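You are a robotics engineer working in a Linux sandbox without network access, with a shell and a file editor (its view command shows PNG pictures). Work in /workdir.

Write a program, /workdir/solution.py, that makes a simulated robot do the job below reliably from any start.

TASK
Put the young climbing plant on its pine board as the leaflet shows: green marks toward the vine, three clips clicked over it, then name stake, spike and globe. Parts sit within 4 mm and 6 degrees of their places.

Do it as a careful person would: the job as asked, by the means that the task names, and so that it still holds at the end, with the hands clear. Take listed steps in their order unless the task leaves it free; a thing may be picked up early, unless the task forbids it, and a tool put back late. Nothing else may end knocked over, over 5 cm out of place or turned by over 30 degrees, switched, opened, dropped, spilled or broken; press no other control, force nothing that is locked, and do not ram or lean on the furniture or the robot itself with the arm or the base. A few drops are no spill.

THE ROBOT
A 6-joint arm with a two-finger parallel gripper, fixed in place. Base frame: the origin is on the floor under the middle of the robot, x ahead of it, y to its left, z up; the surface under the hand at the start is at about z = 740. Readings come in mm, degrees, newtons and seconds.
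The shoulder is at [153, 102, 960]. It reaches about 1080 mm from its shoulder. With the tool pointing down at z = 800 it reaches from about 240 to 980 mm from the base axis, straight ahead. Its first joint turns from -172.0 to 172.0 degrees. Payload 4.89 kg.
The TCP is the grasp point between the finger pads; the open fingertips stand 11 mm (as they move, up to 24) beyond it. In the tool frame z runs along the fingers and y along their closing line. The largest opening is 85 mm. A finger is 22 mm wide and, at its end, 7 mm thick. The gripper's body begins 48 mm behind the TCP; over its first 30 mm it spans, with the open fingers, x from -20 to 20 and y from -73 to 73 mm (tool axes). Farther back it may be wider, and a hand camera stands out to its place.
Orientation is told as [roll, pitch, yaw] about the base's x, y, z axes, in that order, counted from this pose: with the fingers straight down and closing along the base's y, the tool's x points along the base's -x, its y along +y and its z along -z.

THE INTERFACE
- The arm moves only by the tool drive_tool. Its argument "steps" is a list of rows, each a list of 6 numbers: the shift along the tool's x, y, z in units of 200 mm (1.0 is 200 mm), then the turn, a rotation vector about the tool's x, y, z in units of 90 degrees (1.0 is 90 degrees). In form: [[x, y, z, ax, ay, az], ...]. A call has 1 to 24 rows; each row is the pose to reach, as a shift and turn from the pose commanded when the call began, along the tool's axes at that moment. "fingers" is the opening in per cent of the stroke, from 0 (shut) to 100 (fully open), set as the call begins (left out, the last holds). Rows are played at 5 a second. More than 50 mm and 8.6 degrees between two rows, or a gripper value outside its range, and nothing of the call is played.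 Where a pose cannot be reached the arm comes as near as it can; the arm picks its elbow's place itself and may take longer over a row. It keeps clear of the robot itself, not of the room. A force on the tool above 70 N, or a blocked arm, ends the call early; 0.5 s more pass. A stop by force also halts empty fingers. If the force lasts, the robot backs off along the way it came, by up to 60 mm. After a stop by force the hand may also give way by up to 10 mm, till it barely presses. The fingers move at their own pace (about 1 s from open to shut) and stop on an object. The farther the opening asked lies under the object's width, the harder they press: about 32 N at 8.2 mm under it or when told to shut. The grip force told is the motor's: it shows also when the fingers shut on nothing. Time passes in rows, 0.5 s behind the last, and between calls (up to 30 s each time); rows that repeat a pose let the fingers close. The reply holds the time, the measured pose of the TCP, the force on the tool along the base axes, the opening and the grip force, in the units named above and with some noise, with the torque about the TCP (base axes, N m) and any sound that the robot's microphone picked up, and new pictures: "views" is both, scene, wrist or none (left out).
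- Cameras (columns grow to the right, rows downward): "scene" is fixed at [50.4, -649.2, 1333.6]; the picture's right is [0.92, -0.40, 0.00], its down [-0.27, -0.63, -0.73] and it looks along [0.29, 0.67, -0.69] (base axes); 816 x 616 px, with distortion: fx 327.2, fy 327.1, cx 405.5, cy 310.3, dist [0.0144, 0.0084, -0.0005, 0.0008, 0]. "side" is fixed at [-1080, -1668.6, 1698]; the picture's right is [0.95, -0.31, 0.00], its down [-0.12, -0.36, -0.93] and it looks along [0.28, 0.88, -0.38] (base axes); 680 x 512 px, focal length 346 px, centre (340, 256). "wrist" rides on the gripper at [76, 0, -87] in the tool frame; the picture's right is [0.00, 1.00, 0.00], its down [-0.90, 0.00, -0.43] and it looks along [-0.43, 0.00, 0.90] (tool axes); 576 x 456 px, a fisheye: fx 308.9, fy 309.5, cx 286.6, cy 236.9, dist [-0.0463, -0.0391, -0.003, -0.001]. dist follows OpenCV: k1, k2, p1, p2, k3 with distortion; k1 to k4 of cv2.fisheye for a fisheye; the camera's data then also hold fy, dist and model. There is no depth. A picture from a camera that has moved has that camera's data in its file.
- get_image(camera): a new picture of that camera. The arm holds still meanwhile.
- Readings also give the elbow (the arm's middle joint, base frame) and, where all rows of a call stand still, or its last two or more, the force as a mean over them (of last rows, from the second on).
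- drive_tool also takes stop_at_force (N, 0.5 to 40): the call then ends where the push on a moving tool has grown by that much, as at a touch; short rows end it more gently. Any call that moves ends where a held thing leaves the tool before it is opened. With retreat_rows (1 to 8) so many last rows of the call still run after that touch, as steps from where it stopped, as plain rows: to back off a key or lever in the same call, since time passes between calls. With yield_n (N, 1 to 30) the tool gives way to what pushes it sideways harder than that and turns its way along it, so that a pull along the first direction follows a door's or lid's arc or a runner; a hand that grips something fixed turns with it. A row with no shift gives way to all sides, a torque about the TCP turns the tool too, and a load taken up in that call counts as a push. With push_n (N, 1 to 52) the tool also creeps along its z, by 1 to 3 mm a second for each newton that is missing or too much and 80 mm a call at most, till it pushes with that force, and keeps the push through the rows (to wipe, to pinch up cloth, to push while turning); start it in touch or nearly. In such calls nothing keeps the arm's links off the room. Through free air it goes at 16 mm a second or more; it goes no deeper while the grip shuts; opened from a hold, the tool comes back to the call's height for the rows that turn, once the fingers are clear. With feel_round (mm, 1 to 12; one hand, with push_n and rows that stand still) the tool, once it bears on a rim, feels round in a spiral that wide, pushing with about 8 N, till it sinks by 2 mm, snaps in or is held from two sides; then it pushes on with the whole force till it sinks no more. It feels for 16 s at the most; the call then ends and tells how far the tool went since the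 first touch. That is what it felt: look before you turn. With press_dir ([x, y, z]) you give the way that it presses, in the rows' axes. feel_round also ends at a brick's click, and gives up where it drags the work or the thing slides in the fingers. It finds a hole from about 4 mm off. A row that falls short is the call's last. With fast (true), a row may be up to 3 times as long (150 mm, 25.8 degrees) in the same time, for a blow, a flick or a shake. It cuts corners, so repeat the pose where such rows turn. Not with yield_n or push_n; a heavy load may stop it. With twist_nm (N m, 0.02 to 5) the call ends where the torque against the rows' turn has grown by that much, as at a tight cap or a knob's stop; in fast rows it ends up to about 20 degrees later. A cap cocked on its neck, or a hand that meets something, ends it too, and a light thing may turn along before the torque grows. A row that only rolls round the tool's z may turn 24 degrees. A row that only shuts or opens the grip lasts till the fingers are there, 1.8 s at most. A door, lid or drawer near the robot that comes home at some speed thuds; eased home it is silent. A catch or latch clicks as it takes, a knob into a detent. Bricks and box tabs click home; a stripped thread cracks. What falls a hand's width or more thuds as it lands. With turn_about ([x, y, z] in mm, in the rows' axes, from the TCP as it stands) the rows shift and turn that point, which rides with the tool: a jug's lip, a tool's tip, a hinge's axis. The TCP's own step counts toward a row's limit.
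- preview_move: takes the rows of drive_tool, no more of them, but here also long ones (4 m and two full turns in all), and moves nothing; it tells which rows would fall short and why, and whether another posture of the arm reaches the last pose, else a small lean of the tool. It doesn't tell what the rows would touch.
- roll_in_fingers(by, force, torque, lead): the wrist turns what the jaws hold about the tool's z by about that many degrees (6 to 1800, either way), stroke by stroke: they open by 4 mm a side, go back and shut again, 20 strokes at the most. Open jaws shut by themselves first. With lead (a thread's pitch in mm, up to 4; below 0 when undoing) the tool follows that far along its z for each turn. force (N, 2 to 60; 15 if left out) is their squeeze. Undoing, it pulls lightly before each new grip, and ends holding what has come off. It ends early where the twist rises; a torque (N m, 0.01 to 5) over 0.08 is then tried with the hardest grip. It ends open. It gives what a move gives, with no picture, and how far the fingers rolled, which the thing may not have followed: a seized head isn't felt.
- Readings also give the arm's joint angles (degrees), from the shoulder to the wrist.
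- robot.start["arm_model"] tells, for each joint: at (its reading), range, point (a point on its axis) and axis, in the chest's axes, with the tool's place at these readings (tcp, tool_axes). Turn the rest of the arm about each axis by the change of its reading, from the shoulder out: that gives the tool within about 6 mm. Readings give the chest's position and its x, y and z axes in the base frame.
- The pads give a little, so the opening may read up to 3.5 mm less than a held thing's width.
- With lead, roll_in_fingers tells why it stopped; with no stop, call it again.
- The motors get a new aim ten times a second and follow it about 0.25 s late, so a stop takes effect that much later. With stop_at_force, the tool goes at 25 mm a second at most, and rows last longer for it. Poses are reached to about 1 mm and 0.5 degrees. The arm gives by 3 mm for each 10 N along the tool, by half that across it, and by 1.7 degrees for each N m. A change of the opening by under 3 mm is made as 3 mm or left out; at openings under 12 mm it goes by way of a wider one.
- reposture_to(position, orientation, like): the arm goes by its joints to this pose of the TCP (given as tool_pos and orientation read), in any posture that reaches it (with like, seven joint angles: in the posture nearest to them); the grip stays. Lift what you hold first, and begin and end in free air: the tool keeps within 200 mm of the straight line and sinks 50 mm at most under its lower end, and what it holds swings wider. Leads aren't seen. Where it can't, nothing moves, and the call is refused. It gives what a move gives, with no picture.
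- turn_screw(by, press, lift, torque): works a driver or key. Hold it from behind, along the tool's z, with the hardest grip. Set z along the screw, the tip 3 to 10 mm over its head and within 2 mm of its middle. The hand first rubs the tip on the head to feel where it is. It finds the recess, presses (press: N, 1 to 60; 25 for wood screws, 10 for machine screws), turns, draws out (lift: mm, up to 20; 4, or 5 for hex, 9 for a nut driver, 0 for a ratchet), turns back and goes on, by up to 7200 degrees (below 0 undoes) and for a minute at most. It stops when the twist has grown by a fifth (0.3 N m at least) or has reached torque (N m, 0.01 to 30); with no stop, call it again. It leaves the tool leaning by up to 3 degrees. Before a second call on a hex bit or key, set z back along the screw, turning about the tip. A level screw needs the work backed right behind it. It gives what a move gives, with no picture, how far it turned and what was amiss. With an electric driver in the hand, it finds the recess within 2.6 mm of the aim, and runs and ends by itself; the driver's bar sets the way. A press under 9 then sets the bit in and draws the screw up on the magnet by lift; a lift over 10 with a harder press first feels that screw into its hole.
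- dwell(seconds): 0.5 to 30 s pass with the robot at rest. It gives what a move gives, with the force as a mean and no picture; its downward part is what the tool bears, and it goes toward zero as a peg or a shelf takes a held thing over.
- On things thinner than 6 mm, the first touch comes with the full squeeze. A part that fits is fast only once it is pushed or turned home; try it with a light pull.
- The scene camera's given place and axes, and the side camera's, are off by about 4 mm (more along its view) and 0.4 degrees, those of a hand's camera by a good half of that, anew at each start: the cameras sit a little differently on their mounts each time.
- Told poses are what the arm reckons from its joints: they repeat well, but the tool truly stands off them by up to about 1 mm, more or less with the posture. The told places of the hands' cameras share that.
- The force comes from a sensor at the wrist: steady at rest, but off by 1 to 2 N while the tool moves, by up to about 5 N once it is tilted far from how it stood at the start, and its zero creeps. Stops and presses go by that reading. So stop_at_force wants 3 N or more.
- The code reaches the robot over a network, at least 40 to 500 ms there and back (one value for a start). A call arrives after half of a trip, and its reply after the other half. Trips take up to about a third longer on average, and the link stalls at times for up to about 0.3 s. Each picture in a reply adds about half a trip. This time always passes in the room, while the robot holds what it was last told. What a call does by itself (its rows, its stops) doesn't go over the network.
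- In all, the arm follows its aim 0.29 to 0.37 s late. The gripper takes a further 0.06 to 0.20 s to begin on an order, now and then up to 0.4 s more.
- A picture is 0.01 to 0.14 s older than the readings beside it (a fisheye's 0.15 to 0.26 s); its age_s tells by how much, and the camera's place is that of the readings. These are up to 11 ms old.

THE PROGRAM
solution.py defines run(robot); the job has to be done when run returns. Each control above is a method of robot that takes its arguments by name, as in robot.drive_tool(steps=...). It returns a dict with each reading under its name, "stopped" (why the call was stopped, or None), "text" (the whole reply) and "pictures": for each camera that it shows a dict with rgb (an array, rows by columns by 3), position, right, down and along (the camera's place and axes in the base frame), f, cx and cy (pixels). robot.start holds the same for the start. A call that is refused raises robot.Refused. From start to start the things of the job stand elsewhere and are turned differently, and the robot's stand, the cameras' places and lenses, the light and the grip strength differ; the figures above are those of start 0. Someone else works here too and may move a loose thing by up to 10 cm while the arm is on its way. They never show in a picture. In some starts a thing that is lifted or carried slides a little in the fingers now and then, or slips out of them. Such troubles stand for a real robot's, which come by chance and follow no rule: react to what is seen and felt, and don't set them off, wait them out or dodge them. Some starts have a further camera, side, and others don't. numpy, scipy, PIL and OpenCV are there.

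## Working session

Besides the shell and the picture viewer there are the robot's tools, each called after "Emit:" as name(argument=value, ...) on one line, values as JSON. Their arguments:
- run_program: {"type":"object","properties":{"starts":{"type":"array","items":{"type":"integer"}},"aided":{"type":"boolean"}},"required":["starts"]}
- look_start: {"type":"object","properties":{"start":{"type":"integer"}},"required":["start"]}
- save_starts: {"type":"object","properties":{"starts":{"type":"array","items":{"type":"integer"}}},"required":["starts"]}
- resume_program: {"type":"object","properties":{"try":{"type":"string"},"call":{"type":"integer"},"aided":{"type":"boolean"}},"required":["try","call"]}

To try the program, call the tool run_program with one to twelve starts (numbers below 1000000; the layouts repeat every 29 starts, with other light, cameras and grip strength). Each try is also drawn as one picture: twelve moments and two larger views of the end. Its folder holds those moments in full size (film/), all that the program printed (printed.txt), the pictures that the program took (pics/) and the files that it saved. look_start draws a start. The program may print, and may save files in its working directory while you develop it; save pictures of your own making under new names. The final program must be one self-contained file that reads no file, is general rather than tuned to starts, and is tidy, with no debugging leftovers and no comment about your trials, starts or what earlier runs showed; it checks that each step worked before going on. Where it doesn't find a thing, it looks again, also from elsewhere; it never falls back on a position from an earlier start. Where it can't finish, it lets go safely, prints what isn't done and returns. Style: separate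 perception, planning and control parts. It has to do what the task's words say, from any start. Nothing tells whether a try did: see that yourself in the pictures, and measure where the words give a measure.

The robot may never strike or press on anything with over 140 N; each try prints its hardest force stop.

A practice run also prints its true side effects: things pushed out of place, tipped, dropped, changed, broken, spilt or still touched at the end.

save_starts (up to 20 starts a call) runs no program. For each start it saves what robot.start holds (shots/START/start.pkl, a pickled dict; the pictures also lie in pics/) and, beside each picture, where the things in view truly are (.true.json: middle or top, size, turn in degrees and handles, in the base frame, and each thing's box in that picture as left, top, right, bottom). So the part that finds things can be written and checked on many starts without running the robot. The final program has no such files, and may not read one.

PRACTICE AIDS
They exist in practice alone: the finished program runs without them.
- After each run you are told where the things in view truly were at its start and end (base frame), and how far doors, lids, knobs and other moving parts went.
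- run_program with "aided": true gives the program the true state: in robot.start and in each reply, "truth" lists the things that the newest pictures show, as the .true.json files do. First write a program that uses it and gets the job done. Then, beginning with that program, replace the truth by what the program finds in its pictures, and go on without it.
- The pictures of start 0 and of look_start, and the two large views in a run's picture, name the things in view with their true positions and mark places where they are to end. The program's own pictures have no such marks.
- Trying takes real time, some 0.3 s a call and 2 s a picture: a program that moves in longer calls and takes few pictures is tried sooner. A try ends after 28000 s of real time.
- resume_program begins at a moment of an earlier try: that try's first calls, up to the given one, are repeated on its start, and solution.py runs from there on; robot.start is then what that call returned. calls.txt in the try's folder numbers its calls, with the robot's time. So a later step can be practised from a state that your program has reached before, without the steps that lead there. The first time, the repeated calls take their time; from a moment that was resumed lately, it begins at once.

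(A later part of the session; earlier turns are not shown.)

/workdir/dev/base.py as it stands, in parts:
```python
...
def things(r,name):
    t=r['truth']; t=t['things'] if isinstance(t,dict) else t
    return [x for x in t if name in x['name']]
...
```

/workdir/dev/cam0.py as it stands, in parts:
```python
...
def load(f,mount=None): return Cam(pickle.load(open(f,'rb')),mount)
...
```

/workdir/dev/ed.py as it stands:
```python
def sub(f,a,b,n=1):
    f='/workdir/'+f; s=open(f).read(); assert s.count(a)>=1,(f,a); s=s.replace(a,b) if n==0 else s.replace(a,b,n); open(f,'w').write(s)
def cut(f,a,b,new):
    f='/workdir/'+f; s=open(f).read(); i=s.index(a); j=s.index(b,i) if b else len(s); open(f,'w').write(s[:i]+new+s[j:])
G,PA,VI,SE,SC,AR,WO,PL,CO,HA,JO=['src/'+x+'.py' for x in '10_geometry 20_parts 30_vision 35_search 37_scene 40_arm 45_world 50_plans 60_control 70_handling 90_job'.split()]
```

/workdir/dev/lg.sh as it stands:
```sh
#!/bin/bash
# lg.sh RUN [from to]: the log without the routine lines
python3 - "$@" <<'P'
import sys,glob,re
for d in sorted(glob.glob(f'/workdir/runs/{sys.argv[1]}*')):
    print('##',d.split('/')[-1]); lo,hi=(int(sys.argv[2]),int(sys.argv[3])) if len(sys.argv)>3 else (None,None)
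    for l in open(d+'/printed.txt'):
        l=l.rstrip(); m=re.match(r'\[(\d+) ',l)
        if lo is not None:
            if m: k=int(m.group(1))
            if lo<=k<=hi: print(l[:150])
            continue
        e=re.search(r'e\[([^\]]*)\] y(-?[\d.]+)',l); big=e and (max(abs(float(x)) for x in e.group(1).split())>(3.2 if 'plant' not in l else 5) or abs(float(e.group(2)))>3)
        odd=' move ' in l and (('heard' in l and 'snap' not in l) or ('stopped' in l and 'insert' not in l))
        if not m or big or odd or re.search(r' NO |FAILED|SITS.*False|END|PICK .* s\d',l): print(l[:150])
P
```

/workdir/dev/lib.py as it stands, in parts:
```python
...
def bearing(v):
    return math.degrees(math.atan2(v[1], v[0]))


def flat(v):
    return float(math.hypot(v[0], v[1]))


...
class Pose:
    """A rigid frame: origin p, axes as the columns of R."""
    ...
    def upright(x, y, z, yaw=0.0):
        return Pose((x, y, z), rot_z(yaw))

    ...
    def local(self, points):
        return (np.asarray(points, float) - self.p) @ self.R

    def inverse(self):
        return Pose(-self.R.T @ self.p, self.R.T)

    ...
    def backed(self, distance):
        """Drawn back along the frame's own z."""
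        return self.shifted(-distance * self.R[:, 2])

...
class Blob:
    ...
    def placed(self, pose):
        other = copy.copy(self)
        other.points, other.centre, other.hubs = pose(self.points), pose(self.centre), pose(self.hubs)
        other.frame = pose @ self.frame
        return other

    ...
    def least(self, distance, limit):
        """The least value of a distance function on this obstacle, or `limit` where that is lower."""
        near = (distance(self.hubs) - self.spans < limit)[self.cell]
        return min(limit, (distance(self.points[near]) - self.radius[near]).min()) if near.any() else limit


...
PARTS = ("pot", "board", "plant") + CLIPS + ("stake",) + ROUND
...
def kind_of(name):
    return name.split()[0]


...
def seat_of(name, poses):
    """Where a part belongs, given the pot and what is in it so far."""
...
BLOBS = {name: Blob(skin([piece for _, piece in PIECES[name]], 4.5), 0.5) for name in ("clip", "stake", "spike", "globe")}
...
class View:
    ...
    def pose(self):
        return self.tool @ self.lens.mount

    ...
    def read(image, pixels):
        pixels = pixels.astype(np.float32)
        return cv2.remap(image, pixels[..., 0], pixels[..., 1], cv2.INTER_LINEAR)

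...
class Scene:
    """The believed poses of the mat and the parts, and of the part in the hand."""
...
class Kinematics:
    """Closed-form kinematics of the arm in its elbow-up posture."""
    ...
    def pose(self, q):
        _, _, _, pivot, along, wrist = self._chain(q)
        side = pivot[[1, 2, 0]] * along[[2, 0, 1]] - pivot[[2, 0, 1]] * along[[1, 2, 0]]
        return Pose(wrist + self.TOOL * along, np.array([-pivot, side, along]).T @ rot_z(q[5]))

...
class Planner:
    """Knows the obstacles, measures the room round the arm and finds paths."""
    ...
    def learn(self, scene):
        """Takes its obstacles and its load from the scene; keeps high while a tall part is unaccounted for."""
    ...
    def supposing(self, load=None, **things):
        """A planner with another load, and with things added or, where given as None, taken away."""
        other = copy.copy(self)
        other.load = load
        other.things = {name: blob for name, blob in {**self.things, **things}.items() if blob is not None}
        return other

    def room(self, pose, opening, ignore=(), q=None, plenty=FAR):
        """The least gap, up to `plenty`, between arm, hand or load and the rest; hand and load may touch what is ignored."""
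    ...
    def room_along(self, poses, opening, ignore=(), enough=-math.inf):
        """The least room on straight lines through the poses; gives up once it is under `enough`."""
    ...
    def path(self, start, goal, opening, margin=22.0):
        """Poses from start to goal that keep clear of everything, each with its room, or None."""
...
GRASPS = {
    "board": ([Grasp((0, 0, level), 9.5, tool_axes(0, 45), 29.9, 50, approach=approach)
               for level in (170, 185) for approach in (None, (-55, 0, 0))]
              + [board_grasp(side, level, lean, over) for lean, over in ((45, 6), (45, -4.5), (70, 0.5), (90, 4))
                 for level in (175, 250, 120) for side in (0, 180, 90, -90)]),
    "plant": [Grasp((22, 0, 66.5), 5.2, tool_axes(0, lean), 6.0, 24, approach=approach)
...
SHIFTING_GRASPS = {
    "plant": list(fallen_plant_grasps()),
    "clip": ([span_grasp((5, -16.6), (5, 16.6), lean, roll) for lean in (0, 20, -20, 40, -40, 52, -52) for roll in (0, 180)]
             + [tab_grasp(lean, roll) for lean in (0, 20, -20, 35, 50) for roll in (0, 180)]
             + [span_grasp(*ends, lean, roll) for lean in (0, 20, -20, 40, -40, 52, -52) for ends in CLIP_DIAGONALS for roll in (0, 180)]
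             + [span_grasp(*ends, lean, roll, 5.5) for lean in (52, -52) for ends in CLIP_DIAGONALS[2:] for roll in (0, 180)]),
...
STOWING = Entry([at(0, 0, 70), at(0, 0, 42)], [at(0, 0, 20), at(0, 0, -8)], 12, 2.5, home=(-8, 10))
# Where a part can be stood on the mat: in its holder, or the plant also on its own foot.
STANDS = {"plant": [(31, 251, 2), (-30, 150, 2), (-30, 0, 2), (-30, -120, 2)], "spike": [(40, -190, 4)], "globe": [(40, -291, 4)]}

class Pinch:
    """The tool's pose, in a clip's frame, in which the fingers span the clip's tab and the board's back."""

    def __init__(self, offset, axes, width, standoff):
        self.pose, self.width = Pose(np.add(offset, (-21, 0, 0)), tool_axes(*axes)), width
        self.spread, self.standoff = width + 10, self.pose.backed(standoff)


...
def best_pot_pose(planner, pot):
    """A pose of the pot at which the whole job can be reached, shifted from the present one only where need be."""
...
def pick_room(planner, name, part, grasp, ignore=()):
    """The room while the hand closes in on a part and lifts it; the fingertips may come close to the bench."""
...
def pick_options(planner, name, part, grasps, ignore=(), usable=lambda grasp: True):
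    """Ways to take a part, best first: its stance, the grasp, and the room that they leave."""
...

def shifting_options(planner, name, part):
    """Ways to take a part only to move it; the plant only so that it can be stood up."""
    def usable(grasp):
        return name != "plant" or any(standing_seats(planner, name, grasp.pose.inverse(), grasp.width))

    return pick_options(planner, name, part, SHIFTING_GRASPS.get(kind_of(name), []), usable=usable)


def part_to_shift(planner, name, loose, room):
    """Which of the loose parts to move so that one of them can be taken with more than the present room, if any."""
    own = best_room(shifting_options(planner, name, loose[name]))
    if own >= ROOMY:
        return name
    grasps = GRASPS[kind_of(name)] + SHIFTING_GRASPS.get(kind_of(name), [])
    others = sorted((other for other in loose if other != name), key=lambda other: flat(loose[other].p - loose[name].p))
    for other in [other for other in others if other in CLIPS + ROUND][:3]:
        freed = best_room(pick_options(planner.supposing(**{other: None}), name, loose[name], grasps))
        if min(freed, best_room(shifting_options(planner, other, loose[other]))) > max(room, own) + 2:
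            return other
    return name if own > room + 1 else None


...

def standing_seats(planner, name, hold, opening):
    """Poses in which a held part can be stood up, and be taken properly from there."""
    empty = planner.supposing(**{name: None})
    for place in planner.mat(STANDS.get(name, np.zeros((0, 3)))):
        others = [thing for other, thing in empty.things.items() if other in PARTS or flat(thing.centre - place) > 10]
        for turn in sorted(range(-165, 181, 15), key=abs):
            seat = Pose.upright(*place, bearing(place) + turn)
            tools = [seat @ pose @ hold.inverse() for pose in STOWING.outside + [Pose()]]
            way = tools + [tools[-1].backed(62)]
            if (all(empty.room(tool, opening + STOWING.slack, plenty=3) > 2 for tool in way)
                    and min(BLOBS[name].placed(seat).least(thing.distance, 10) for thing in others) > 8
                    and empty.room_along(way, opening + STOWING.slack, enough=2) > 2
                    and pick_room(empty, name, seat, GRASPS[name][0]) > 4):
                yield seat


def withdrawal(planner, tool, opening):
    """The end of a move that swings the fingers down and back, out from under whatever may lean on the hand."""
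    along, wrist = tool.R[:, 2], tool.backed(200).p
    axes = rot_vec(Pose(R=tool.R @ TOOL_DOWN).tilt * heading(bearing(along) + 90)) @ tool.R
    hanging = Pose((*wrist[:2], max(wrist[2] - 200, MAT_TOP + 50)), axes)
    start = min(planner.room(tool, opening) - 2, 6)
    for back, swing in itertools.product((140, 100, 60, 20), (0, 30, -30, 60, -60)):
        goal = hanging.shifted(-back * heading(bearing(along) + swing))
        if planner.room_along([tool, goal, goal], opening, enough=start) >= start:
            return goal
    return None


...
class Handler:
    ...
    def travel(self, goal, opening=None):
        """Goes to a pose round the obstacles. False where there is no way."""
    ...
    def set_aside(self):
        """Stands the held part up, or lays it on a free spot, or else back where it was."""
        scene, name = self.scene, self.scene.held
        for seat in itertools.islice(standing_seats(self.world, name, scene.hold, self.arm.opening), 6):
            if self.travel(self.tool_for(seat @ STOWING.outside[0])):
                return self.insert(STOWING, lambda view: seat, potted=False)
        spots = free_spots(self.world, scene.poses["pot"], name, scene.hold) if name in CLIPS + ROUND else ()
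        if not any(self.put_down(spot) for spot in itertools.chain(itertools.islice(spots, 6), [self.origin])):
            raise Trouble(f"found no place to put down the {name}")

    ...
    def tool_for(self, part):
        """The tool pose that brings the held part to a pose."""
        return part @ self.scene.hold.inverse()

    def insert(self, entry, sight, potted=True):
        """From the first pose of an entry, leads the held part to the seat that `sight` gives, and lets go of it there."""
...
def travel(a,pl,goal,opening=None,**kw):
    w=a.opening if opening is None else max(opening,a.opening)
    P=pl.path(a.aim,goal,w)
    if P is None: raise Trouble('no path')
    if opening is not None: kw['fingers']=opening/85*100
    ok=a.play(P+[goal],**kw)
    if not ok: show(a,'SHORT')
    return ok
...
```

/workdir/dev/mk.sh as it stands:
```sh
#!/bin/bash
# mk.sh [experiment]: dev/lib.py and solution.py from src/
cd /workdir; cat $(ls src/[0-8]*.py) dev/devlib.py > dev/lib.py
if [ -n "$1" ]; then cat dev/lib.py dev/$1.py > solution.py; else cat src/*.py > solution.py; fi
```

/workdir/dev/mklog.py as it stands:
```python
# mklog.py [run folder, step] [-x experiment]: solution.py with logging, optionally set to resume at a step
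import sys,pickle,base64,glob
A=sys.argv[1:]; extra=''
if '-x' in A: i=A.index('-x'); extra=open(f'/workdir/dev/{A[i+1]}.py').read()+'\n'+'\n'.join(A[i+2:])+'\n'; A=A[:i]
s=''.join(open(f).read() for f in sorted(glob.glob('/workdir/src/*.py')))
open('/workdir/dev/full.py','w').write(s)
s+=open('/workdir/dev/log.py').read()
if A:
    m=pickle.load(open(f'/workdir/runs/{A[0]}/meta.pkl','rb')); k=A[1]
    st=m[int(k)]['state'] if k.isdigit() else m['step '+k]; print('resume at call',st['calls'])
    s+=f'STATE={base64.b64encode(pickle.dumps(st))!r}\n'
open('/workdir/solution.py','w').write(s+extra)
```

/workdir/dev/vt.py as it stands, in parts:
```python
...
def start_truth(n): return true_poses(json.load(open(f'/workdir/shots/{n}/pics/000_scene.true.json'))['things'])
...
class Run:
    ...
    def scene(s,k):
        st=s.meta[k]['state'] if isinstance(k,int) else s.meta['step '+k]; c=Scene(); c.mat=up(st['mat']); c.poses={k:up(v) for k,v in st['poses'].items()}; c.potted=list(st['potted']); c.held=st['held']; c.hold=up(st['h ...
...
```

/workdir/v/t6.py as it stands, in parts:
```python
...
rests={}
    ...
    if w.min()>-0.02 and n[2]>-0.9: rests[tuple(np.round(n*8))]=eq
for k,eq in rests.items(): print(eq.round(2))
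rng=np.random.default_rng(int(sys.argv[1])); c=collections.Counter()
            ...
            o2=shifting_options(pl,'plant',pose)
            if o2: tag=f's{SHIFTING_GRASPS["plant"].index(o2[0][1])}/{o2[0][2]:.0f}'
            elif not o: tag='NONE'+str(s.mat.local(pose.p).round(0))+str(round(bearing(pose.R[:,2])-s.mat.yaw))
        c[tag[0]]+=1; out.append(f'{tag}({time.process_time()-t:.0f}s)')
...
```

```bash
cd /workdir && python3 -c "
import sys; sys.path.insert(0,'dev')
from vt import *
for n in range(29): 
    W=start_truth(n)
    if len(W)<10: print(n,list(W))
"; python3 dev/mklog.py 040_start7 112 -x slip "ORDER=['plant']"
```

```text
resume at call 112
```

Emit:
resume_program(try="040_start7", call=118, aided=true)

```text
start 7: the program ran to its end; ended at 429 s after 79 calls; force stops 0; side effects: none; picture: runs/049_start7/film.png
truly, at the start (base frame, mm): filled nursery pot middle [740.0, -162.0, 811.0], turned -19.0 degrees; notched pine board middle [578.0, 91.0, 767.0], turned 0.0 degrees; young climbing plant middle [727.0, 130.0, 918.0], turned -90.0 degrees; white name stake middle [593.0, -470.0, 797.0], turned -90.0 degrees; clay watering spike middle [579.0, -165.0, 788.0], turned 159.0 degrees; blue watering globe middle [688.0, -514.0, 797.0], turned 46.0 degrees; green vine clip middle [599.0, -530.0, 756.0], turned 22.0 degrees; green vine clip middle [621.0, -386.0, 756.0], turned -77.0 degrees; green vine clip middle [579.0, -336.0, 756.0], turned -170.0 degrees; staking kit board middle [687.0, -120.0, 761.0], turned -90.0 degrees
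truly, at the end (base frame, mm): filled nursery pot middle [739.0, -162.0, 811.0], turned -14.0 degrees; notched pine board middle [746.0, -133.0, 979.0], turned -14.0 degrees; young climbing plant middle [738.0, -170.0, 980.0], turned -15.0 degrees; white name stake middle [592.0, -470.0, 797.0], turned -90.0 degrees; clay watering spike middle [579.0, -165.0, 788.0], turned 159.0 degrees; blue watering globe middle [688.0, -514.0, 797.0], turned 46.0 degrees; green vine clip middle [599.0, -530.0, 756.0], turned 22.0 degrees; green vine clip middle [656.0, 234.0, 756.0], turned -10.0 degrees; green vine clip middle [620.0, -321.0, 756.0], turned -117.0 degrees
truly, parts that move: mailer left front ear turns from 90 (shut) to 0 (open) degrees: -0 at the start, -0 to -0 on the way, -0 at the end; mailer left inner wall turns from 90 (shut) to 0 (open) degrees: 0 at the start, 0 to 0 on the way, 0 at the end; mailer left outer wall turns from 90 (shut) to 0 (open) degrees: -0 at the start, -0 to -0 on the way, -0 at the end; mailer front wall turns from 90 (shut) to 0 (open) degrees: 0 at the start, 0 to 0 on the way, 0 at the end
/193 e[-0.8  0.1 -0.3] y0.1 t0/0 sight_seat<insert
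[186 418s]  move line<insert<seat F [ 1.3  0.9 -1.1] w 6.1 g 28.6 p [737.4, -168.9, 906.0] 
[187 420s]  move line<insert<seat F [1.4 0.5 0.2] w 6.1 g 28.8 p [738.2, -167.7, 891.4] stopped in row 6: the force on the tool changed by as much as was aske
[188 422s]  move grip<release<insert F [ 1.   0.5 -0.1] w 20.2 g 0.1 p [738.2, -167.7, 891.5] 
[190 424s] track pot ok 0.89/195 e[-0.8  0.1 -0.7] y0.2 t0/0 sits<seat
[190 424s] track plant ok 0.73/91 e[ 0.4 -0.4 -0.9] y0.5 t0/0 sits<seat
[190 424s] SITS plant True [0.9 0.9]
[191 428s] END cpu 27
```

```bash
cd /workdir && dev/lg.sh 049 0 999 | cut -c1-150
```

```text
## 049_start7
[112 0s] ===== plant cpu 5
plant: replayed
[113 258s]  move line<withdraw<get_clear_of_dropped F [ 0.4  0.2 -0.6] w 0.0 g 23.9 p [550.2, 131.6, 860.8] stopped in row 16: the force on the tool c
[116 265s] SCENE [([675.0, 104.0, 1042.0], 13)]
[118 268s] SCENE [([676.0, 104.0, 1162.0], 13)]
[118 268s] HANGS True
[119 280s]  move line<shed_plant<get_clear_of_dropped F [-0.6  0.9  0.3] w 0.0 g 23.9 p [676.1, 138.4, 947.7]
[120 286s]  move line<shed_plant<get_clear_of_dropped F [-0.1  0.5  0. ] w 0.0 g 24.3 p [675.4, 138.3, 818.7]
[121 292s]  move line<shed_plant<get_clear_of_dropped F [-0.5  0.3 -0.5] w 85.3 g 0.0 p [677.0, 258.5, 818.6]
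[124 300s] SCENE [([797.0, 8.0, 825.0], 67)]
[126 303s] SCENE [([797.0, 8.0, 825.0], 67)]
[126 303s] HANGS False
[134 311s] find plant NO 0.22/78  search<locate
[134 311s] FALLEN plant ok 0.69/103 0.83 e[-1.2 -2.5 -3.1] y-28.9 t68/67 up[-0.9, -0.23, 0.38] search<locate
[136 327s] track plant ok 0.81/169 e[ 0.6 -1.9 -1.4] y-24.9 t68/67 look_closely<locate
[142 335s] track plant ok 0.8/173 e[-0.  -1.2 -1.8] y-27.7 t67/67 refind<locate
[142 335s] PICK plant s1 tilt 0 room 14
[143 340s]  move grip<travel<pick F [ 0.3  0.6 -0.2] w 24.5 g 0.1 p [655.9, 174.8, 956.8]
[145 342s] track plant ok 0.66/136 e[-0.1 -1.1 -1.7] y-28.7 t67/67 pick<pick
[148 348s]  move line<pick<pick F [-0.8  0.7  0.7] w 24.5 g 0.0 p [723.6, 60.0, 789.8]
[149 350s]  move grip<pick<pick F [-0.9  0.7  0.6] w 6.1 g 28.7 p [723.5, 60.0, 789.8]
[151 352s] weigh plant ok 0.69/79 e[-0.7 -0.9  0.9] y-27.6 t67/67 d [-1.2  0.2  1.   0.4 -0.3  0.3] pick<pick
[152 358s]  move travel<set_aside<make_room F [ 3.   1.  -2.6] w 6.1 g 28.5 p [720.5, 133.2, 892.9]
[153 358s] weigh plant ok 0.59/78 e[ 0.8 -1.4 -0.3] y0.5 t1/1 d [-1.3  0.8  0.9  0.8 -0.   0.6] insert<set_aside
[157 362s] weigh plant ok 0.69/78 e[ 0.5 -2.1  0.2] y0.3 t0/1 d [-1.3  0.8  0.9  0.8 -0.   0.6] insert<set_aside
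[161 368s]  move line<insert<set_aside F [ 3.   1.1 -2.3] w 6.1 g 29.1 p [721.0, 133.0, 844.0]
[162 370s]  move line<insert<set_aside F [ 3.8  0.7 -1.3] w 6.1 g 28.6 p [721.4, 133.0, 820.6] stopped in row 8: the force on the tool changed by as m
[163 373s]  move grip<release<insert F [ 2.9  1.2 -1.3] w 18.0 g 0.1 p [721.4, 133.0, 820.6]
[166 380s] track plant ok 0.82/125 e[-0.5 -1.4 -0.2] y0.1 t0/0 look_closely<locate
[166 380s] PICK plant 0 tilt 0 room 34
[167 382s]  move grip<travel<pick F [ 0.8  0.6 -0.9] w 23.8 g 0.1 p [705.8, 54.9, 931.4]
[169 386s] track plant ok 0.76/103 e[-0.3 -0.5 -1.1] y-0.5 t0/0 pick<pick
[173 393s]  move line<pick<pick F [ 1.7  0.6 -0.6] w 23.8 g 0.1 p [723.9, 133.3, 827.7]
[174 395s]  move grip<pick<pick F [ 2.1  1.  -0.3] w 6.1 g 28.8 p [723.9, 133.4, 827.8]
[176 397s] weigh plant ok 0.71/87 e[-3.  -2.4 -0.5] y-0.3 t1/0 d [ 1.5  0.4  0.6  0.3 -1.2 -0.1] pick<pick
[179 407s] weigh plant ok 0.69/84 e[ 0.4 -2.2 -1. ] y1.1 t2/2 d [ 0.4 -0.9 -1.2 -1.1 -1.5 -1.3] insert<seat
[179 407s] track pot ok 0.94/116 e[-0.6 -0.  -0.7] y0.1 t0/0 sight_seat<insert
[182 411s] weigh plant ok 0.7/84 e[ 0.3 -2.  -0.4] y0.9 t0/1 d [ 0.4 -0.9 -1.2 -1.1 -1.5 -1.3] insert<seat
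[182 411s] track pot ok 0.97/193 e[-0.8  0.1 -0.3] y0.1 t0/0 sight_seat<insert
[186 418s]  move line<insert<seat F [ 1.3  0.9 -1.1] w 6.1 g 28.6 p [737.4, -168.9, 906.0]
[187 420s]  move line<insert<seat F [1.4 0.5 0.2] w 6.1 g 28.8 p [738.2, -167.7, 891.4] stopped in row 6: the force on the tool changed by as much as 
[188 422s]  move grip<release<insert F [ 1.   0.5 -0.1] w 20.2 g 0.1 p [738.2, -167.7, 891.5]
[190 424s] track pot ok 0.89/195 e[-0.8  0.1 -0.7] y0.2 t0/0 sits<seat
[190 424s] track plant ok 0.73/91 e[ 0.4 -0.4 -0.9] y0.5 t0/0 sits<seat
[190 424s] SITS plant True [0.9 0.9]
[191 428s] END cpu 27
```

```bash
cd /workdir && dev/mk.sh; cat > v/t7.py <<'EOF'
import sys,collections; sys.path.insert(0,'/workdir/dev')
from vt import *
n=9
st=pickle.load(open(f'/workdir/shots/{n}/start.pkl','rb')); W=start_truth(n); s=Scene(); s.mat=W.pop('mat')
s.poses={('clip '+str(int(k[4])+1) if k.startswith('clip') else k):v for k,v in W.items()}
pl=Planner(Kinematics(st)); pl.learn(s); s.poses['pot']=best_pot_pose(pl,s.poses['pot']); s.poses['board']=seat_of('board',s.poses); pl.learn(s)
print('mat',s.mat.p,s.mat.yaw)
for k,v in s.poses.items(): print(k,s.mat.local(v.p).round(0),round(v.yaw-s.mat.yaw))
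e=pl.supposing(plant=None)
for place in s.mat(STANDS['plant']):
    print(place,[round(max(-9,pick_room(e,'plant',Pose.upright(*place,bearing(place)+t),GRASPS['plant'][0]))) for t in range(-165,181,15)])
    print('   gap',[round(min(BLOBS['plant'].placed(Pose.upright(*place,bearing(place)+t)).least(th.distance,30) for o,th in e.things.items() if o in PARTS or flat(th.centre-place)>10)) for t in range(-165,181,15)])
    g=SHIFTING_GRASPS['plant'][9]
    print('   s9',[round(max(-9,e.room(Pose.upright(*place,bearing(place)+t)@g.pose,62))) for t in range(-165,181,15)])
EOF
OMP_NUM_THREADS=1 python3 v/t7.py
```

```text
mat [690. 284. 749.] 0.0
pot [ 64. -40.   0.] 107
board [ 55. -11.  30.] 107
plant [ 31. 251.   0.] 0
stake [ -87. -350.    4.] 0
spike [-153.  -49.    0.] 0
globe [  40. -364.    0.] 0
clip 1 [-66. 141.   7.] 42
clip 2 [-156.   78.    7.] -114
clip 3 [-111. -420.    7.] -75
[721. 535. 751.] [-9, -9, -9, -9, -9, 36, 36, 36, 36, 36, 36, 36, 36, 36, 3, -9, -9, -9, -9, -9, -9, -9, -9, -9]
   gap [30, 30, 30, 30, 30, 30, 30, 30, 30, 30, 30, 30, 30, 30, 30, 30, 30, 30, 30, 30, 30, 30, 30, 30]
   s9 [-9, -9, -9, -9, -9, -2, -9, -9, -9, -9, -9, -9, -9, -9, -9, -9, -9, 3, 4, -9, -9, -9, -9, -9]
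[660. 434. 751.] [-9, -9, -9, 43, 43, 43, 47, 48, 50, 51, 51, 49, 46, 40, 33, -6, -9, -9, -9, -9, -9, -9, -9, -9]
   gap [0, 0, 0, 0, 1, 0, 0, 1, 0, 0, 1, 0, 1, 1, 0, 0, 0, 1, -1, 0, 0, 1, 1, 1]
   s9 [-9, -9, -9, -9, -9, -9, -9, -9, -9, -9, -9, -9, -9, -9, -9, -9, -5, 10, 12, -9, -9, -9, -9, -9]
[660. 284. 751.] [-9, -9, -9, -9, -9, -9, -9, 0, 1, -9, -9, -9, -9, -9, -9, -9, -9, -9, -9, -9, -9, -9, -9, -9]
   gap [0, 0, -3, 0, 0, 0, -2, -3, -2, -3, -3, -1, 1, -1, -1, 0, 2, 5, 5, 10, 10, 10, 11, 5]
   s9 [-9, -9, -9, -9, -9, -9, -9, -9, -9, -9, -9, -9, -9, -9, -9, -9, -9, 2, 2, -8, -9, -9, -9, -9]
[660. 164. 751.] [-9, -9, -9, -9, -9, -9, -9, -9, 4, 7, 12, 14, 16, 18, 15, 12, 12, 9, -9, -9, -9, -9, -9, -9]
   gap [24, 13, 30, 30, 17, 0, 1, 0, -2, -1, -2, -2, 8, 7, -1, -1, -1, -4, -1, -1, 2, 19, 30, 30]
   s9 [-9, -9, 15, -9, 7, -9, -5, -9, -9, -9, -9, -9, -9, -9, -9, -9, -9, -9, -9, -9, -9, -9, -9, -9]
```

```bash
cd /workdir && python3 -c "
import sys; sys.path.insert(0,'dev')
from vt import *
for n in range(29): 
    W=start_truth(n); m=W['mat']
    print(n,'mat',m.p[:2].round(0),round(m.yaw),'plant',m.local(W['plant'].p).round(0),round(W['plant'].yaw-m.yaw),'pot',m.local(W['pot'].p)[:2].round(0),'spike',m.local(W['spike'].p).round(0),round(W['spike'].tilt),'globe',m.local(W['globe'].p).round(0), 'stake',m.local(W['stake'].p).round(0))
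"; grep -n "plant\|climb" runs/017*/printed.txt | head -20
```

```text
0 mat [ 536. -278.] -1 plant [ 31. 249.   0.] 0 pot [45. -1.] spike [ 135. -200.    0.] 0 globe [  -3. -275.    0.] stake [ -95. -351.    4.]
1 mat [704.  50.] 44 plant [ 31. 249.   0.] 0 pot [ 46. -67.] spike [  -1. -186.    0.] 0 globe [ 109. -281.    0.] stake [ -90. -350.    4.]
2 mat [659. -58.] 45 plant [ 31. 250.   0.] 0 pot [ 68. -95.] spike [-134.  -30.    0.] 0 globe [  75. -261.    0.] stake [ -96. -349.    4.]
3 mat [ 717. -102.] 43 plant [ 31. 250.   0.] 0 pot [45.  0.] spike [ -94. -111.    0.] 0 globe [ 109. -316.    0.] stake [ -92. -350.    4.]
4 mat [697. -34.] 47 plant [ 31. 251.   0.] 0 pot [73. -4.] spike [-156.   45.    0.] 0 globe [  41. -345.    0.] stake [ -88. -350.    4.]
5 mat [664. -57.] 45 plant [ 31. 250.   0.] 0 pot [47. -1.] spike [  67. -124.    0.] 0 globe [  43. -400.    0.] stake [ -91. -350.    4.]
6 mat [715. -43.] 45 plant [ 31. 249.   0.] 0 pot [66. -4.] spike [ -60. -225.    0.] 0 globe [ 128. -263.    0.] stake [ -94. -351.    4.]
7 mat [ 687. -119.] 0 plant [ 32. 249.   0.] 0 pot [ 53. -43.] spike [-108.  -46.    0.] 0 globe [   1. -395.    0.] stake [ -94. -351.    4.]
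8 mat [681. -79.] 47 plant [ 32. 249.   0.] 0 pot [ 67. -23.] spike [ -21. -174.    0.] 0 globe [  60. -391.    0.] stake [ -95. -351.    4.]
9 mat [690. 284.] 0 plant [ 31. 251.   0.] 0 pot [ 64. -40.] spike [-153.  -49.    0.] 0 globe [  40. -364.    0.] stake [ -87. -350.    4.]
10 mat [673. -68.] 47 plant [ 31. 249.   0.] 0 pot [44. -1.] spike [ 137. -235.    0.] 0 globe [ 117. -316.    0.] stake [ -95. -349.    4.]
11 mat [730. -59.] 46 plant [ 31. 249.   0.] 0 pot [ 74. -23.] spike [  11. -247.    0.] 0 globe [ -42. -352.    0.] stake [ -93. -350.    4.]
12 mat [ 529. -160.] 0 plant [ 31. 250.   0.] 0 pot [ 70. -38.] spike [ -93. -294.    0.] 0 globe [  21. -385.    0.] stake [ -91. -350.    4.]
13 mat [ 734. -132.] 44 plant [ 31. 252.   0.] 0 pot [ 53. -50.] spike [ -88. -294.    0.] 0 globe [ 137. -324.    0.] stake [ -87. -349.    4.]
14 mat [ 529. -260.] 0 plant [ 31. 250.   0.] 0 pot [46.  0.] spike [ -82. -418.   -0.] 82 globe [  40. -338.    0.] stake [ -91. -350.    4.]
15 mat [629. -22.] 45 plant [ 31. 250.   0.] 0 pot [80. 16.] spike [  81. -159.    0.] 0 globe [  -4. -313.    0.] stake [ -91. -350.    4.]
16 mat [558. 186.] 47 plant [ 31. 251.   0.] 0 pot [81.  3.] spike [ -40. -176.    0.] 0 globe [  47. -336.    0.] stake [ -87. -350.    4.]
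17 mat [425. 469.] 47 plant [ 32. 249.   0.] 0 pot [44. -1.] spike [  70. -161.    0.] 0 globe [  -1. -409.    0.] stake [ -95. -351.    4.]
18 mat [ 429. -560.] 0 plant [ 31. 250.   0.] 0 pot [ 81. -54.] spike [   1. -201.    0.] 0 globe [ 105. -268.    0.] stake [ -91. -350.    4.]
19 mat [670. -66.] 44 plant [ 31. 251.   0.] 0 pot [ 80. -66.] spike [ -40. -195.    0.] 0 globe [  99. -323.    0.] stake [ -87. -350.    4.]
20 mat [ 735. -128.] 45 plant [ 31. 250.   0.] 0 pot [47.  1.] spike [-128.  -27.    0.] 0 globe [  73. -281.    0.] stake [ -91. -350.    4.]
21 mat [ 796. -116.] 45 plant [ 31. 250.   0.] 0 pot [45. -1.] spike [   8. -166.    0.] 0 globe [ -11. -306.    0.] stake [ -93. -350.    4.]
22 mat [533. -66.] 1 plant [ 32. 249.   0.] 0 pot [ 67. -41.] spike [  26. -218.    0.] 0 globe [  66. -352.    0.] stake [ -91. -350.    4.]
23 mat [700. -22.] 45 plant [ 31. 250.   0.] 0 pot [47.  1.] spike [  31. -117.    0.] 0 globe [  50. -397.    0.] stake [ -91. -349.    4.]
24 mat [661. -70.] 47 plant [ 32. 249.   0.] 0 pot [ 56. -21.] spike [-161. -315.    0.] 0 globe [  23. -253.    0.] stake [ -95. -350.    4.]
25 mat [683. -67.] 44 plant [ 31. 249.   0.] 0 pot [ 51. -38.] spike [-145.  -23.    0.] 0 globe [  87. -324.    0.] stake [ -94. -350.    4.]
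26 mat [ 531. -164.] 2 plant [ 30. 250.   0.] 0 pot [ 50. -40.] spike [  33. -234.    0.] 0 globe [ -18. -404.    0.] stake [ -92. -350.    4.]
27 mat [722. -48.] 45 plant [ 31. 251.   0.] 0 pot [62.  8.] spike [  88. -175.    0.] 0 globe [  -2. -250.    0.] stake [ -88. -350.    4.]
28 mat [558. 191.] 45 plant [ 31. 250.   0.] 0 pot [66. 13.] spike [ -57. -218.    0.] 0 globe [  73. -358.    0.] stake [ -91. -351.    4.]
4:   truth [('plant', [985.0, 29.0, 772.0], -83.0, 89)]
```

```bash
cd /workdir/dev && python3 - <<'EOF'
from ed import *
cut(PL,'# Where a part can be stood','class Pinch','''# Where a part stands in its holder on the mat.
STANDS = {"plant": (31, 251, 2), "spike": (40, -190, 4), "globe": (40, -291, 4)}


''')
cut(PL,'def shifting_options','def part_to_shift','''def shifting_options(planner, name, part):
    """Ways to take a part only to move it; the plant only so that it can be stood up, if possible ready to be taken."""
    def options(ready):
        return pick_options(planner, name, part, SHIFTING_GRASPS.get(kind_of(name), []), usable=lambda grasp: (
            name != "plant" or any(standing_seats(planner, name, grasp.pose.inverse(), grasp.width, ready))))

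    return options(True) or (options(False) if name == "plant" and part.tilt > 30 else [])


''')
cut(PL,'def standing_seats','def withdrawal','''def standing_seats(planner, name, hold, opening, ready=True):
    """Poses in which a held part can be stood in its holder; if `ready`, so that it can be taken properly from there."""
    if name not in STANDS:
        return
    empty, place = planner.supposing(**{name: None}), planner.mat(STANDS[name])
    others = [thing for other, thing in empty.things.items() if other in PARTS or flat(thing.centre - place) > 10]
    for turn in sorted(range(-170, 181, 10), key=abs):
        seat = Pose.upright(*place, bearing(place) + turn)
        tools = [seat @ pose @ hold.inverse() for pose in STOWING.outside + [Pose()]]
        way = tools + [tools[-1].backed(62)]
        if (all(empty.room(tool, opening + STOWING.slack, plenty=3) > 2 for tool in way)
                and (not ready or pick_room(empty, name, seat, GRASPS[name][0]) > 4)
                and min(BLOBS[name].placed(seat).least(thing.distance, 10) for thing in others) > 8
                and empty.room_along(way, opening + STOWING.slack, enough=2) > 2):
            yield seat


''')
sub(HA,'''        for seat in itertools.islice(standing_seats(self.world, name, scene.hold, self.arm.opening), 6):
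            if self.travel(self.tool_for(seat @ STOWING.outside[0])):
                return self.insert(STOWING, lambda view: seat, potted=False)
''','''        for ready in (True, False) if name == "plant" else (True,):
            for seat in itertools.islice(standing_seats(self.world, name, scene.hold, self.arm.opening, ready), 6):
                if self.travel(self.tool_for(seat @ STOWING.outside[0])):
                    return self.insert(STOWING, lambda view: seat, potted=False)
''')
EOF
./mk.sh; cd ..; python3 - <<'EOF'
s=open('v/t6.py').read()
s=s.replace("""            if o2: tag=f's{SHIFTING_GRASPS["plant"].index(o2[0][1])}/{o2[0][2]:.0f}'
""","""            if o2:
                g=o2[0][1]; tag=f's{SHIFTING_GRASPS["plant"].index(g)}/{o2[0][2]:.0f}'
                if not any(standing_seats(pl,'plant',g.pose.inverse(),g.width)):
                    s.poses['plant']=q=next(standing_seats(pl,'plant',g.pose.inverse(),g.width,False)); pl.learn(s); o3=shifting_options(pl,'plant',q); tag=('T' if o3 else 'X')+tag
""").replace("for k,eq in rests.items(): print(eq.round(2))","")
open('v/t6.py','w').write(s)
EOF
export OMP_NUM_THREADS=1; (python3 v/t6.py 2 0 14 > v/o1.txt & python3 v/t6.py 3 14 29 > v/o2.txt; wait); cat v/o1.txt v/o2.txt | grep "NONE\|T\|X\|Counter"
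```

```text
9 NONE[ 98. 286.  32.]98(0s) NONE[ 73. 261.  26.]107(0s) NONE[ 66. 276.  20.]108(0s) NONE[-12. 308.  31.]100(0s) n42(0s) s64/51(5s) s64/26(5s) Ts49/21(5s) NONE[-40. 228.  20.]63(0s) s64/60(1s) s64/60(5s) Ts9/22(4s) s64/46(4s) Ts36/60(7s)
10 s38/23(1s) s1/53(1s) s40/57(1s) s86/36(1s) s43/51(1s) s9/60(1s) s86/16(1s) s10/24(1s) s2/60(1s) n23(0s) s9/12(1s) s9/21(1s) s9/25(1s) NONE[-12. 193.  20.]-44(1s)
Counter({'s': 166, 'n': 21, 'N': 6, 'T': 3})
17 s9/17(1s) s1/60(1s) s9/19(1s) s9/20(1s) s8/45(1s) s9/13(1s) Ts129/12(1s) s10/19(1s) s0/17(1s) s38/47(1s) s10/20(1s) s36/47(1s) s9/11(1s) s9/34(1s)
28 s54/60(1s) s2/22(1s) NONE[ 66. 243.  20.]-73(1s) s70/37(1s) n30(0s) s36/29(1s) s9/32(1s) s37/21(1s) s0/13(1s) n12(0s) s9/12(1s) s40/46(0s) s36/19(1s) s37/54(1s)
Counter({'s': 189, 'n': 19, 'T': 1, 'N': 1})
```

```bash
cd /workdir && python3 dev/mklog.py 034_start1 75 -x slip "ORDER=['plant']" "SHIFTING_GRASPS['plant']=[g for g in SHIFTING_GRASPS['plant'] if g.width>40]" "_o=Handler.options" "Handler.options=lambda s,n,g: [] if s.scene.poses[n].tilt>30 else _o(s,n,g)"
```

```text
resume at call 75
```

Emit:
resume_program(try="034_start1", call=81, aided=true)

```text
start 1: the program ran to its end; ended at 718 s after 242 calls; force stops 0; side effects: none; picture: runs/050_start1/film.png
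truly, at the start (base frame, mm): filled nursery pot middle [784.0, 34.0, 811.0], turned 38.0 degrees; notched pine board middle [480.0, 125.0, 767.0], turned 44.0 degrees; young climbing plant middle [559.0, 256.0, 918.0], turned -46.0 degrees; white name stake middle [883.0, -265.0, 797.0], turned -46.0 degrees; clay watering spike middle [833.0, -85.0, 788.0], turned -22.0 degrees; blue watering globe middle [978.0, -77.0, 797.0], turned -19.0 degrees; green vine clip middle [619.0, -83.0, 756.0], turned -108.0 degrees; green vine clip middle [889.0, -312.0, 756.0], turned 103.0 degrees; green vine clip middle [879.0, -123.0, 756.0], turned -48.0 degrees; staking kit board middle [705.0, 50.0, 761.0], turned -46.0 degrees
truly, at the end (base frame, mm): filled nursery pot middle [936.0, 112.0, 808.0], turned 43.0 degrees; notched pine board middle [818.0, 236.0, 802.0], turned 41.0 degrees; young climbing plant middle [661.0, 229.0, 769.0], turned -11.0 degrees; white name stake middle [932.0, -299.0, 797.0], turned -45.0 degrees; clay watering spike middle [890.0, -138.0, 760.0], turned -37.0 degrees; blue watering globe middle [987.0, -374.0, 758.0], turned 85.0 degrees; green vine clip middle [666.0, -119.0, 756.0], turned -107.0 degrees; green vine clip middle [940.0, -344.0, 756.0], turned 104.0 degrees; green vine clip middle [928.0, -132.0, 756.0], turned -32.0 degrees
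 p [637.7, -9.0, 907.2] 
[313 702s]  move travel<look_at<look_closely F [-13.7   2.1  18.9] w 58.9 g 40.1 p [824.4, 8.8, 962.8] 
Not done: plant, clip 1, clip 2, clip 3, stake, spike, globe
[314 709s]  move travel<put_down<set_aside F [ 0.6 -1.4 -0.2] w 45.6 g 7.4 p [692.1, 264.0, 1000.7] 
[315 711s]  move rise<stand_clear F [ 0.6 -1.1 -2.1] w 44.9 g 4.0 p [683.5, 255.2, 1060.6] stopped in row 5: the held thing left the tool; the commanded pose is now the measured one
[316 716s]  move rise<stand_clear F [ 0.8 -0.7 -0.1] w 43.3 g 0.1 p [455.4, 173.3, 1255.8]  heard: thud
[317 717s] END cpu 67
```

```bash
cd /workdir && dev/lg.sh 050 0 999 | cut -c1-150
```

```text
## 050_start1
[75 0s] ===== plant cpu 4
plant: replayed
[76 203s]  move line<withdraw<get_clear_of_dropped F [ 1.4 -0.3 -0.4] w 0.0 g 32.2 p [363.4, 68.3, 835.5]
[77 205s]  move line<withdraw<get_clear_of_dropped F [ 1.2 -0.2  0.1] w 0.0 g 32.0 p [355.6, 59.9, 833.4]
[80 214s] SCENE [([535.0, 203.0, 768.0], 97)]
[82 216s] SCENE [([535.0, 203.0, 768.0], 97)]
[82 216s] HANGS False
[90 225s] find plant NO 0.27/133  search<locate
[90 225s] FALLEN plant ok 0.81/120 0.82 e[-0.5 -1.9 -3.4] y-16.8 t97/97 up[0.99, -0.04, -0.13] search<locate
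[92 240s] track plant ok 0.76/154 e[-0.1  1.2 -1.4] y-7.4 t97/97 look_closely<locate
[98 249s] track plant ok 0.6/179 e[-1.2 -0.5 -1.5] y-11.3 t97/97 refind<locate
[98 249s] FALLEN plant NO 0.61/178  refind<locate
[98 249s] PICK plant s3 tilt 0 room 33
[99 259s]  move grip<travel<pick F [ 1.5 -1.4  0.1] w 66.3 g 0.1 p [501.5, 358.6, 963.2]
[101 263s] track plant ok 0.66/102 e[-0.8 -0.7 -1.5] y-13.5 t97/97 pick<pick
[105 270s]  move line<pick<pick F [ 0.  -1.   0.7] w 66.3 g 0.0 p [628.0, 290.1, 786.7]
[106 272s]  move grip<pick<pick F [ 0.1 -1.   1.1] w 50.7 g 30.9 p [627.8, 290.1, 786.8]
[108 274s] weigh plant ok 0.67/91 e[-0.2 -1.7  1.3] y-24.1 t97/98 d [0.3 0.2 0.3 0.2 0.5 1.4] pick<pick
[109 282s]  move travel<set_aside<make_room F [ 3.2 -2.9 -1.9] w 50.7 g 30.9 p [559.6, 274.3, 878.8]
[111 283s] weigh plant ok 0.63/87 e[2.  4.4 2.7] y2.1 t8/10 d [ 7.9  0.3  1.2  0.5 -7.7  2.7] insert<set_aside
[115 288s] weigh plant ok 0.69/87 e[1.  5.1 2.5] y1.7 t3/5 d [ 10.6   0.2   1.7   0.3 -10.9   2.1] insert<set_aside
[119 294s]  move line<insert<set_aside F [ 2.1 -3.4 -2.7] w 50.7 g 30.6 p [552.8, 258.1, 807.5]
[120 296s]  move line<insert<set_aside F [ 1.6 -3.3 -1.2] w 50.7 g 30.8 p [553.0, 258.3, 788.5] stopped in row 7: the force on the tool changed by as 
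[121 298s]  move grip<release<insert F [ 1.1 -3.7 -1.4] w 63.6 g 0.0 p [553.0, 258.3, 788.5]
[127 323s] track plant NO 0.16/124 e[-142.8   56.4  132.9] y-65.6 t0/96 look_closely<locate
[127 323s] find plant NO 0.52/143  locate<take
[133 337s] track plant NO 0.22/147 e[-142.8   56.4  132.9] y-65.6 t0/96 refind<locate
[133 337s] find plant NO 0.31/147  refind<locate
[133 337s] FALLEN plant ok 0.78/187 0.76 e[ 0.4 -2.4  0. ] y77.5 t95/96 up[0.88, 0.46, -0.09] refind<locate
[135 350s] track plant ok 0.77/177 e[-0.1 -2.4 -0.2] y76.4 t97/96 look_closely<locate
[141 360s] track plant ok 0.77/184 e[ 0.4 -1.8 -1.3] y76.3 t96/96 refind<locate
[141 360s] PICK plant s4 tilt 0 room 11
[142 364s]  move grip<travel<pick F [ 1.6 -0.6 -0.3] w 66.3 g 0.1 p [507.0, 334.3, 981.9]
[145 372s] track plant ok 0.51/122 e[ 0.5 -1.  -1.2] y75.2 t96/96 pick<pick
[149 379s]  move line<pick<pick F [ 0.   0.2 -0.2] w 66.3 g 0.1 p [575.3, 246.2, 804.3]
[150 381s]  move grip<pick<pick F [ 0.8  0.8 -0.1] w 50.3 g 30.1 p [575.3, 246.0, 804.5]
[152 384s] weigh plant ok 0.62/110 e[1.2 0.9 0.8] y33.9 t113/114 d [ 12.2   6.6   2.6   8.  -15.8   3.6] pick<pick
[154 390s] weigh plant ok 0.66/111 e[2.3 0.7 3.7] y53.4 t104/106 d [ 16.8  11.8   7.   14.5 -22.3   3.8] put_down<set_aside
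[158 397s]  move line<put_down<set_aside F [ 0.6 -0.3  1.8] w 49.5 g 23.2 p [570.2, 249.8, 799.5]
[159 399s]  move grip<release<put_down F [ 0.9 -0.7  0.7] w 63.6 g 0.1 p [569.9, 249.6, 798.9]
[162 406s] track plant ok 0.49/182 e[3.  4.  5.5] y-48.1 t100/102 look_closely<locate
[168 415s] track plant ok 0.76/186 e[ 0.2 -1.2 -1.3] y18.0 t102/102 refind<locate
[168 415s] PICK plant s3 tilt 0 room 12
[169 418s]  move grip<travel<pick F [ 1.7 -0.8 -0.1] w 66.3 g 0.0 p [508.1, 334.0, 981.4]
[172 427s] track plant ok 0.58/102 e[ 0.  -0.9 -1.4] y18.9 t102/102 pick<pick
[176 434s]  move line<pick<pick F [ 0.1  0.1 -0.2] w 66.3 g 0.1 p [580.8, 239.9, 802.4]
[177 436s]  move grip<pick<pick F [0.  0.  0.2] w 51.1 g 31.3 p [581.0, 239.8, 802.6]
[179 439s] weigh plant ok 0.68/88 e[ 2.4 -0.8  1.9] y7.8 t111/112 d [ 9.4  0.4  1.   0.5 -8.8  0.7] pick<pick
[181 444s] weigh plant ok 0.58/90 e[ 1.7 -0.7  0.4] y15.5 t100/100 d [ 7.   0.8  0.7  1.1 -6.7  1.4] put_down<set_aside
[185 450s]  move line<put_down<set_aside F [-0.5  2.6 -0.5] w 50.7 g 30.9 p [578.0, 240.4, 821.2] stopped in row 5: the force on the tool changed by a
[186 452s]  move grip<release<put_down F [ 0.7 -0.2 -0.1] w 64.4 g 0.0 p [578.6, 239.0, 822.2]
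[189 458s] track plant NO 0.26/177 e[-3.3 -3.1 21.2] y18.8 t102/102 look_closely<locate
[189 458s] find plant NO 0.34/125  locate<take
[195 468s] track plant ok 0.77/183 e[ 0.  -1.3 -1.9] y20.5 t102/102 refind<locate
[195 468s] PICK plant s3 tilt 0 room 11
[196 472s]  move grip<travel<pick F [ 2.  -0.5 -0.4] w 66.3 g 0.0 p [511.0, 323.9, 999.4]
[199 481s] track plant ok 0.59/102 e[-0.  -0.9 -1.9] y18.2 t102/102 pick<pick
[203 488s]  move line<pick<pick F [-0.1 -0.1 -0.2] w 66.3 g 0.0 p [580.8, 233.9, 801.6]
[204 490s]  move grip<pick<pick F [ 0.7 -0.1  0.3] w 50.7 g 31.1 p [581.1, 233.7, 802.0]
[206 492s] weigh plant ok 0.68/87 e[ 2.7 -0.2  3.3] y5.5 t109/111 d [ 8.3  0.8  1.6  1.  -7.4  2.2] pick<pick
[208 499s] weigh plant ok 0.7/86 e[2.2 0.  5. ] y18.4 t102/104 d [ 8.3  0.8  1.6  1.  -7.4  2.2] put_down<set_aside
[212 505s]  move line<put_down<set_aside F [1.2 0.3 0. ] w 50.7 g 30.8 p [579.2, 234.5, 801.0] stopped in row 8: the force on the tool changed by as m
[213 507s]  move grip<release<put_down F [ 1.   0.1 -0.3] w 64.4 g 0.0 p [579.3, 234.5, 801.0]
[216 514s] track plant ok 0.85/180 e[ 1.5  1.1 -2.5] y3.2 t102/102 look_closely<locate
[222 523s] track plant ok 0.79/185 e[ 1.  -0.8 -2.1] y18.3 t102/102 refind<locate
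[222 523s] PICK plant s3 tilt 0 room 12
[223 527s]  move grip<travel<pick F [ 1.  -1.5 -0.8] w 66.3 g 0.1 p [513.7, 318.8, 980.4]
[226 536s] track plant ok 0.62/102 e[ 1.2 -0.2 -2.1] y13.2 t102/102 pick<pick
[228 540s]  move line<pick<pick F [ 0.2 -0.1 -0.2] w 66.3 g 0.0 p [581.5, 231.8, 801.4]
[229 542s]  move grip<pick<pick F [ 0.1 -0.2  0.1] w 50.7 g 30.9 p [581.7, 231.7, 801.5]
[231 545s] weigh plant ok 0.69/87 e[3.3 0.1 2.7] y2.5 t110/111 d [ 9.1  0.5  1.5  1.1 -8.6  1.3] pick<pick
[233 550s] weigh plant ok 0.7/97 e[3.5 0.3 5.3] y7.0 t110/112 d [ 15.5   1.5   2.8   1.9 -16.9   1.8] put_down<set_aside
[237 557s]  move line<put_down<set_aside F [ 0.4 -0.1  1.1] w 50.7 g 30.1 p [577.8, 233.8, 802.4] stopped in row 8: the force on the tool changed by a
[238 559s]  move grip<release<put_down F [0.5 0.3 0.3] w 65.1 g 0.0 p [577.8, 233.8, 802.5]
[241 565s] track plant ok 0.82/176 e[ 0.  -1.5 -0.2] y4.5 t103/102 look_closely<locate
[247 574s] track plant ok 0.84/180 e[ 0.4 -1.  -1.7] y19.4 t103/102 refind<locate
[247 574s] PICK plant s3 tilt 0 room 13
[248 578s]  move grip<travel<pick F [ 1.6 -1.6 -0.3] w 66.3 g 0.0 p [513.1, 318.7, 982.0]
[251 587s] track plant ok 0.63/102 e[ 0.4 -0.5 -1.7] y16.9 t103/102 pick<pick
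[255 594s]  move line<pick<pick F [ 0.6 -0.1  0. ] w 66.3 g 0.1 p [581.6, 232.3, 804.2]
[256 596s]  move grip<pick<pick F [0.6 0.  0.1] w 51.1 g 30.9 p [581.7, 232.2, 804.4]
[258 598s] weigh plant ok 0.61/93 e[ 2.4 -0.2  3.4] y11.2 t105/107 d [ 4.2  0.2  0.1  0.3 -2.6  0.4] pick<pick
[264 624s] weigh plant ok 0.73/108 e[ 2.4 -5.9  3.2] y-1.2 t20/23 d [ 17.2   3.8   5.1   4.3 -22.2   5.7] insert<set_aside
[268 629s] weigh plant ok 0.77/107 e[ 1.7 -3.5  2.1] y-0.0 t1/3 d [ 18.1   4.1   6.1   4.4 -23.5   5.6] insert<set_aside
[272 634s]  move line<insert<set_aside F [-4.8  0.7  1.5] w 50.3 g 29.5 p [554.7, 244.0, 810.4] stopped in row 7: the force on the tool changed by as 
[273 636s]  move line<insert<set_aside F [-5.6 -0.5 -3. ] w 50.3 g 29.2 p [554.2, 242.6, 826.1]
[274 636s] weigh plant ok 0.78/107 e[ 1.2 -2.6  1.9] y0.7 t0/1 d [ 18.1   4.4   6.2   4.5 -23.9   5.7] insert<set_aside
[278 642s]  move line<insert<set_aside F [-4.1 -0.1 -2.9] w 50.3 g 29.3 p [554.6, 241.7, 811.1] stopped in row 6: the force on the tool changed by as 
[280 643s] weigh plant ok 0.74/107 e[ 0.4 -3.   1.8] y0.7 t0/1 d [ 18.1   4.4   6.2   4.5 -23.9   5.7] insert<set_aside
[284 649s]  move line<insert<set_aside F [-5.2 -0.4 -2.6] w 50.3 g 29.6 p [552.8, 245.4, 811.3] stopped in row 6: the force on the tool changed by as 
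[286 651s] weigh plant ok 0.75/107 e[ 0.8 -3.2  1.3] y0.1 t0/2 d [ 18.1   4.4   6.2   4.5 -23.9   5.7] insert<set_aside
[290 657s]  move line<insert<set_aside F [-5.8 -0.6 -2.1] w 50.3 g 29.3 p [556.9, 244.1, 811.5] stopped in row 6: the force on the tool changed by as 
[292 659s] weigh plant ok 0.74/109 e[ 0.9 -1.9  2. ] y0.1 t1/1 d [ 18.3   3.8   6.3   4.  -24.1   5.1] insert<set_aside
[296 665s]  move line<insert<set_aside F [-2.8  0.5 -4.5] w 50.3 g 29.5 p [552.0, 242.9, 811.5] stopped in row 6: the force on the tool changed by as 
[298 666s] weigh plant ok 0.75/107 e[ 2.1 -2.8  1.8] y-0.7 t1/0 d [ 18.2   3.7   6.2   3.8 -23.7   5. ] insert<set_aside
[302 672s]  move line<insert<set_aside F [-4.7  0.  -7.7] w 50.3 g 29.2 p [557.1, 239.4, 808.9] stopped in row 7: the force on the tool changed by as 
[303 674s]  move line<insert<set_aside F [-5.1 -0.6 -3. ] w 50.3 g 29.3 p [555.8, 238.4, 827.2]
[304 674s] weigh plant ok 0.82/107 e[ 1.2 -3.1  1.2] y-0.3 t1/1 d [ 18.4   3.8   6.4   3.9 -23.8   5.4] insert<set_aside
[308 680s]  move line<insert<set_aside F [-5.4 -2.6 -0.3] w 50.3 g 29.5 p [551.9, 248.0, 811.0] stopped in row 6: the force on the tool changed by as 
[309 681s]  move line<insert<set_aside F [-6.1 -0.4 -3.4] w 50.3 g 29.2 p [551.6, 248.3, 826.2]
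plant: the plant does not go in
[312 698s]  move travel<look_at<look_closely F [-2.8  1.2 -2.1] w 50.3 g 29.2 p [637.7, -9.0, 907.2]
[313 702s]  move travel<look_at<look_closely F [-13.7   2.1  18.9] w 58.9 g 40.1 p [824.4, 8.8, 962.8]
Not done: plant, clip 1, clip 2, clip 3, stake, spike, globe
[314 709s]  move travel<put_down<set_aside F [ 0.6 -1.4 -0.2] w 45.6 g 7.4 p [692.1, 264.0, 1000.7]
[315 711s]  move rise<stand_clear F [ 0.6 -1.1 -2.1] w 44.9 g 4.0 p [683.5, 255.2, 1060.6] stopped in row 5: the held thing left the tool; the command
[316 716s]  move rise<stand_clear F [ 0.8 -0.7 -0.1] w 43.3 g 0.1 p [455.4, 173.3, 1255.8]  heard: thud
[317 717s] END cpu 67
```

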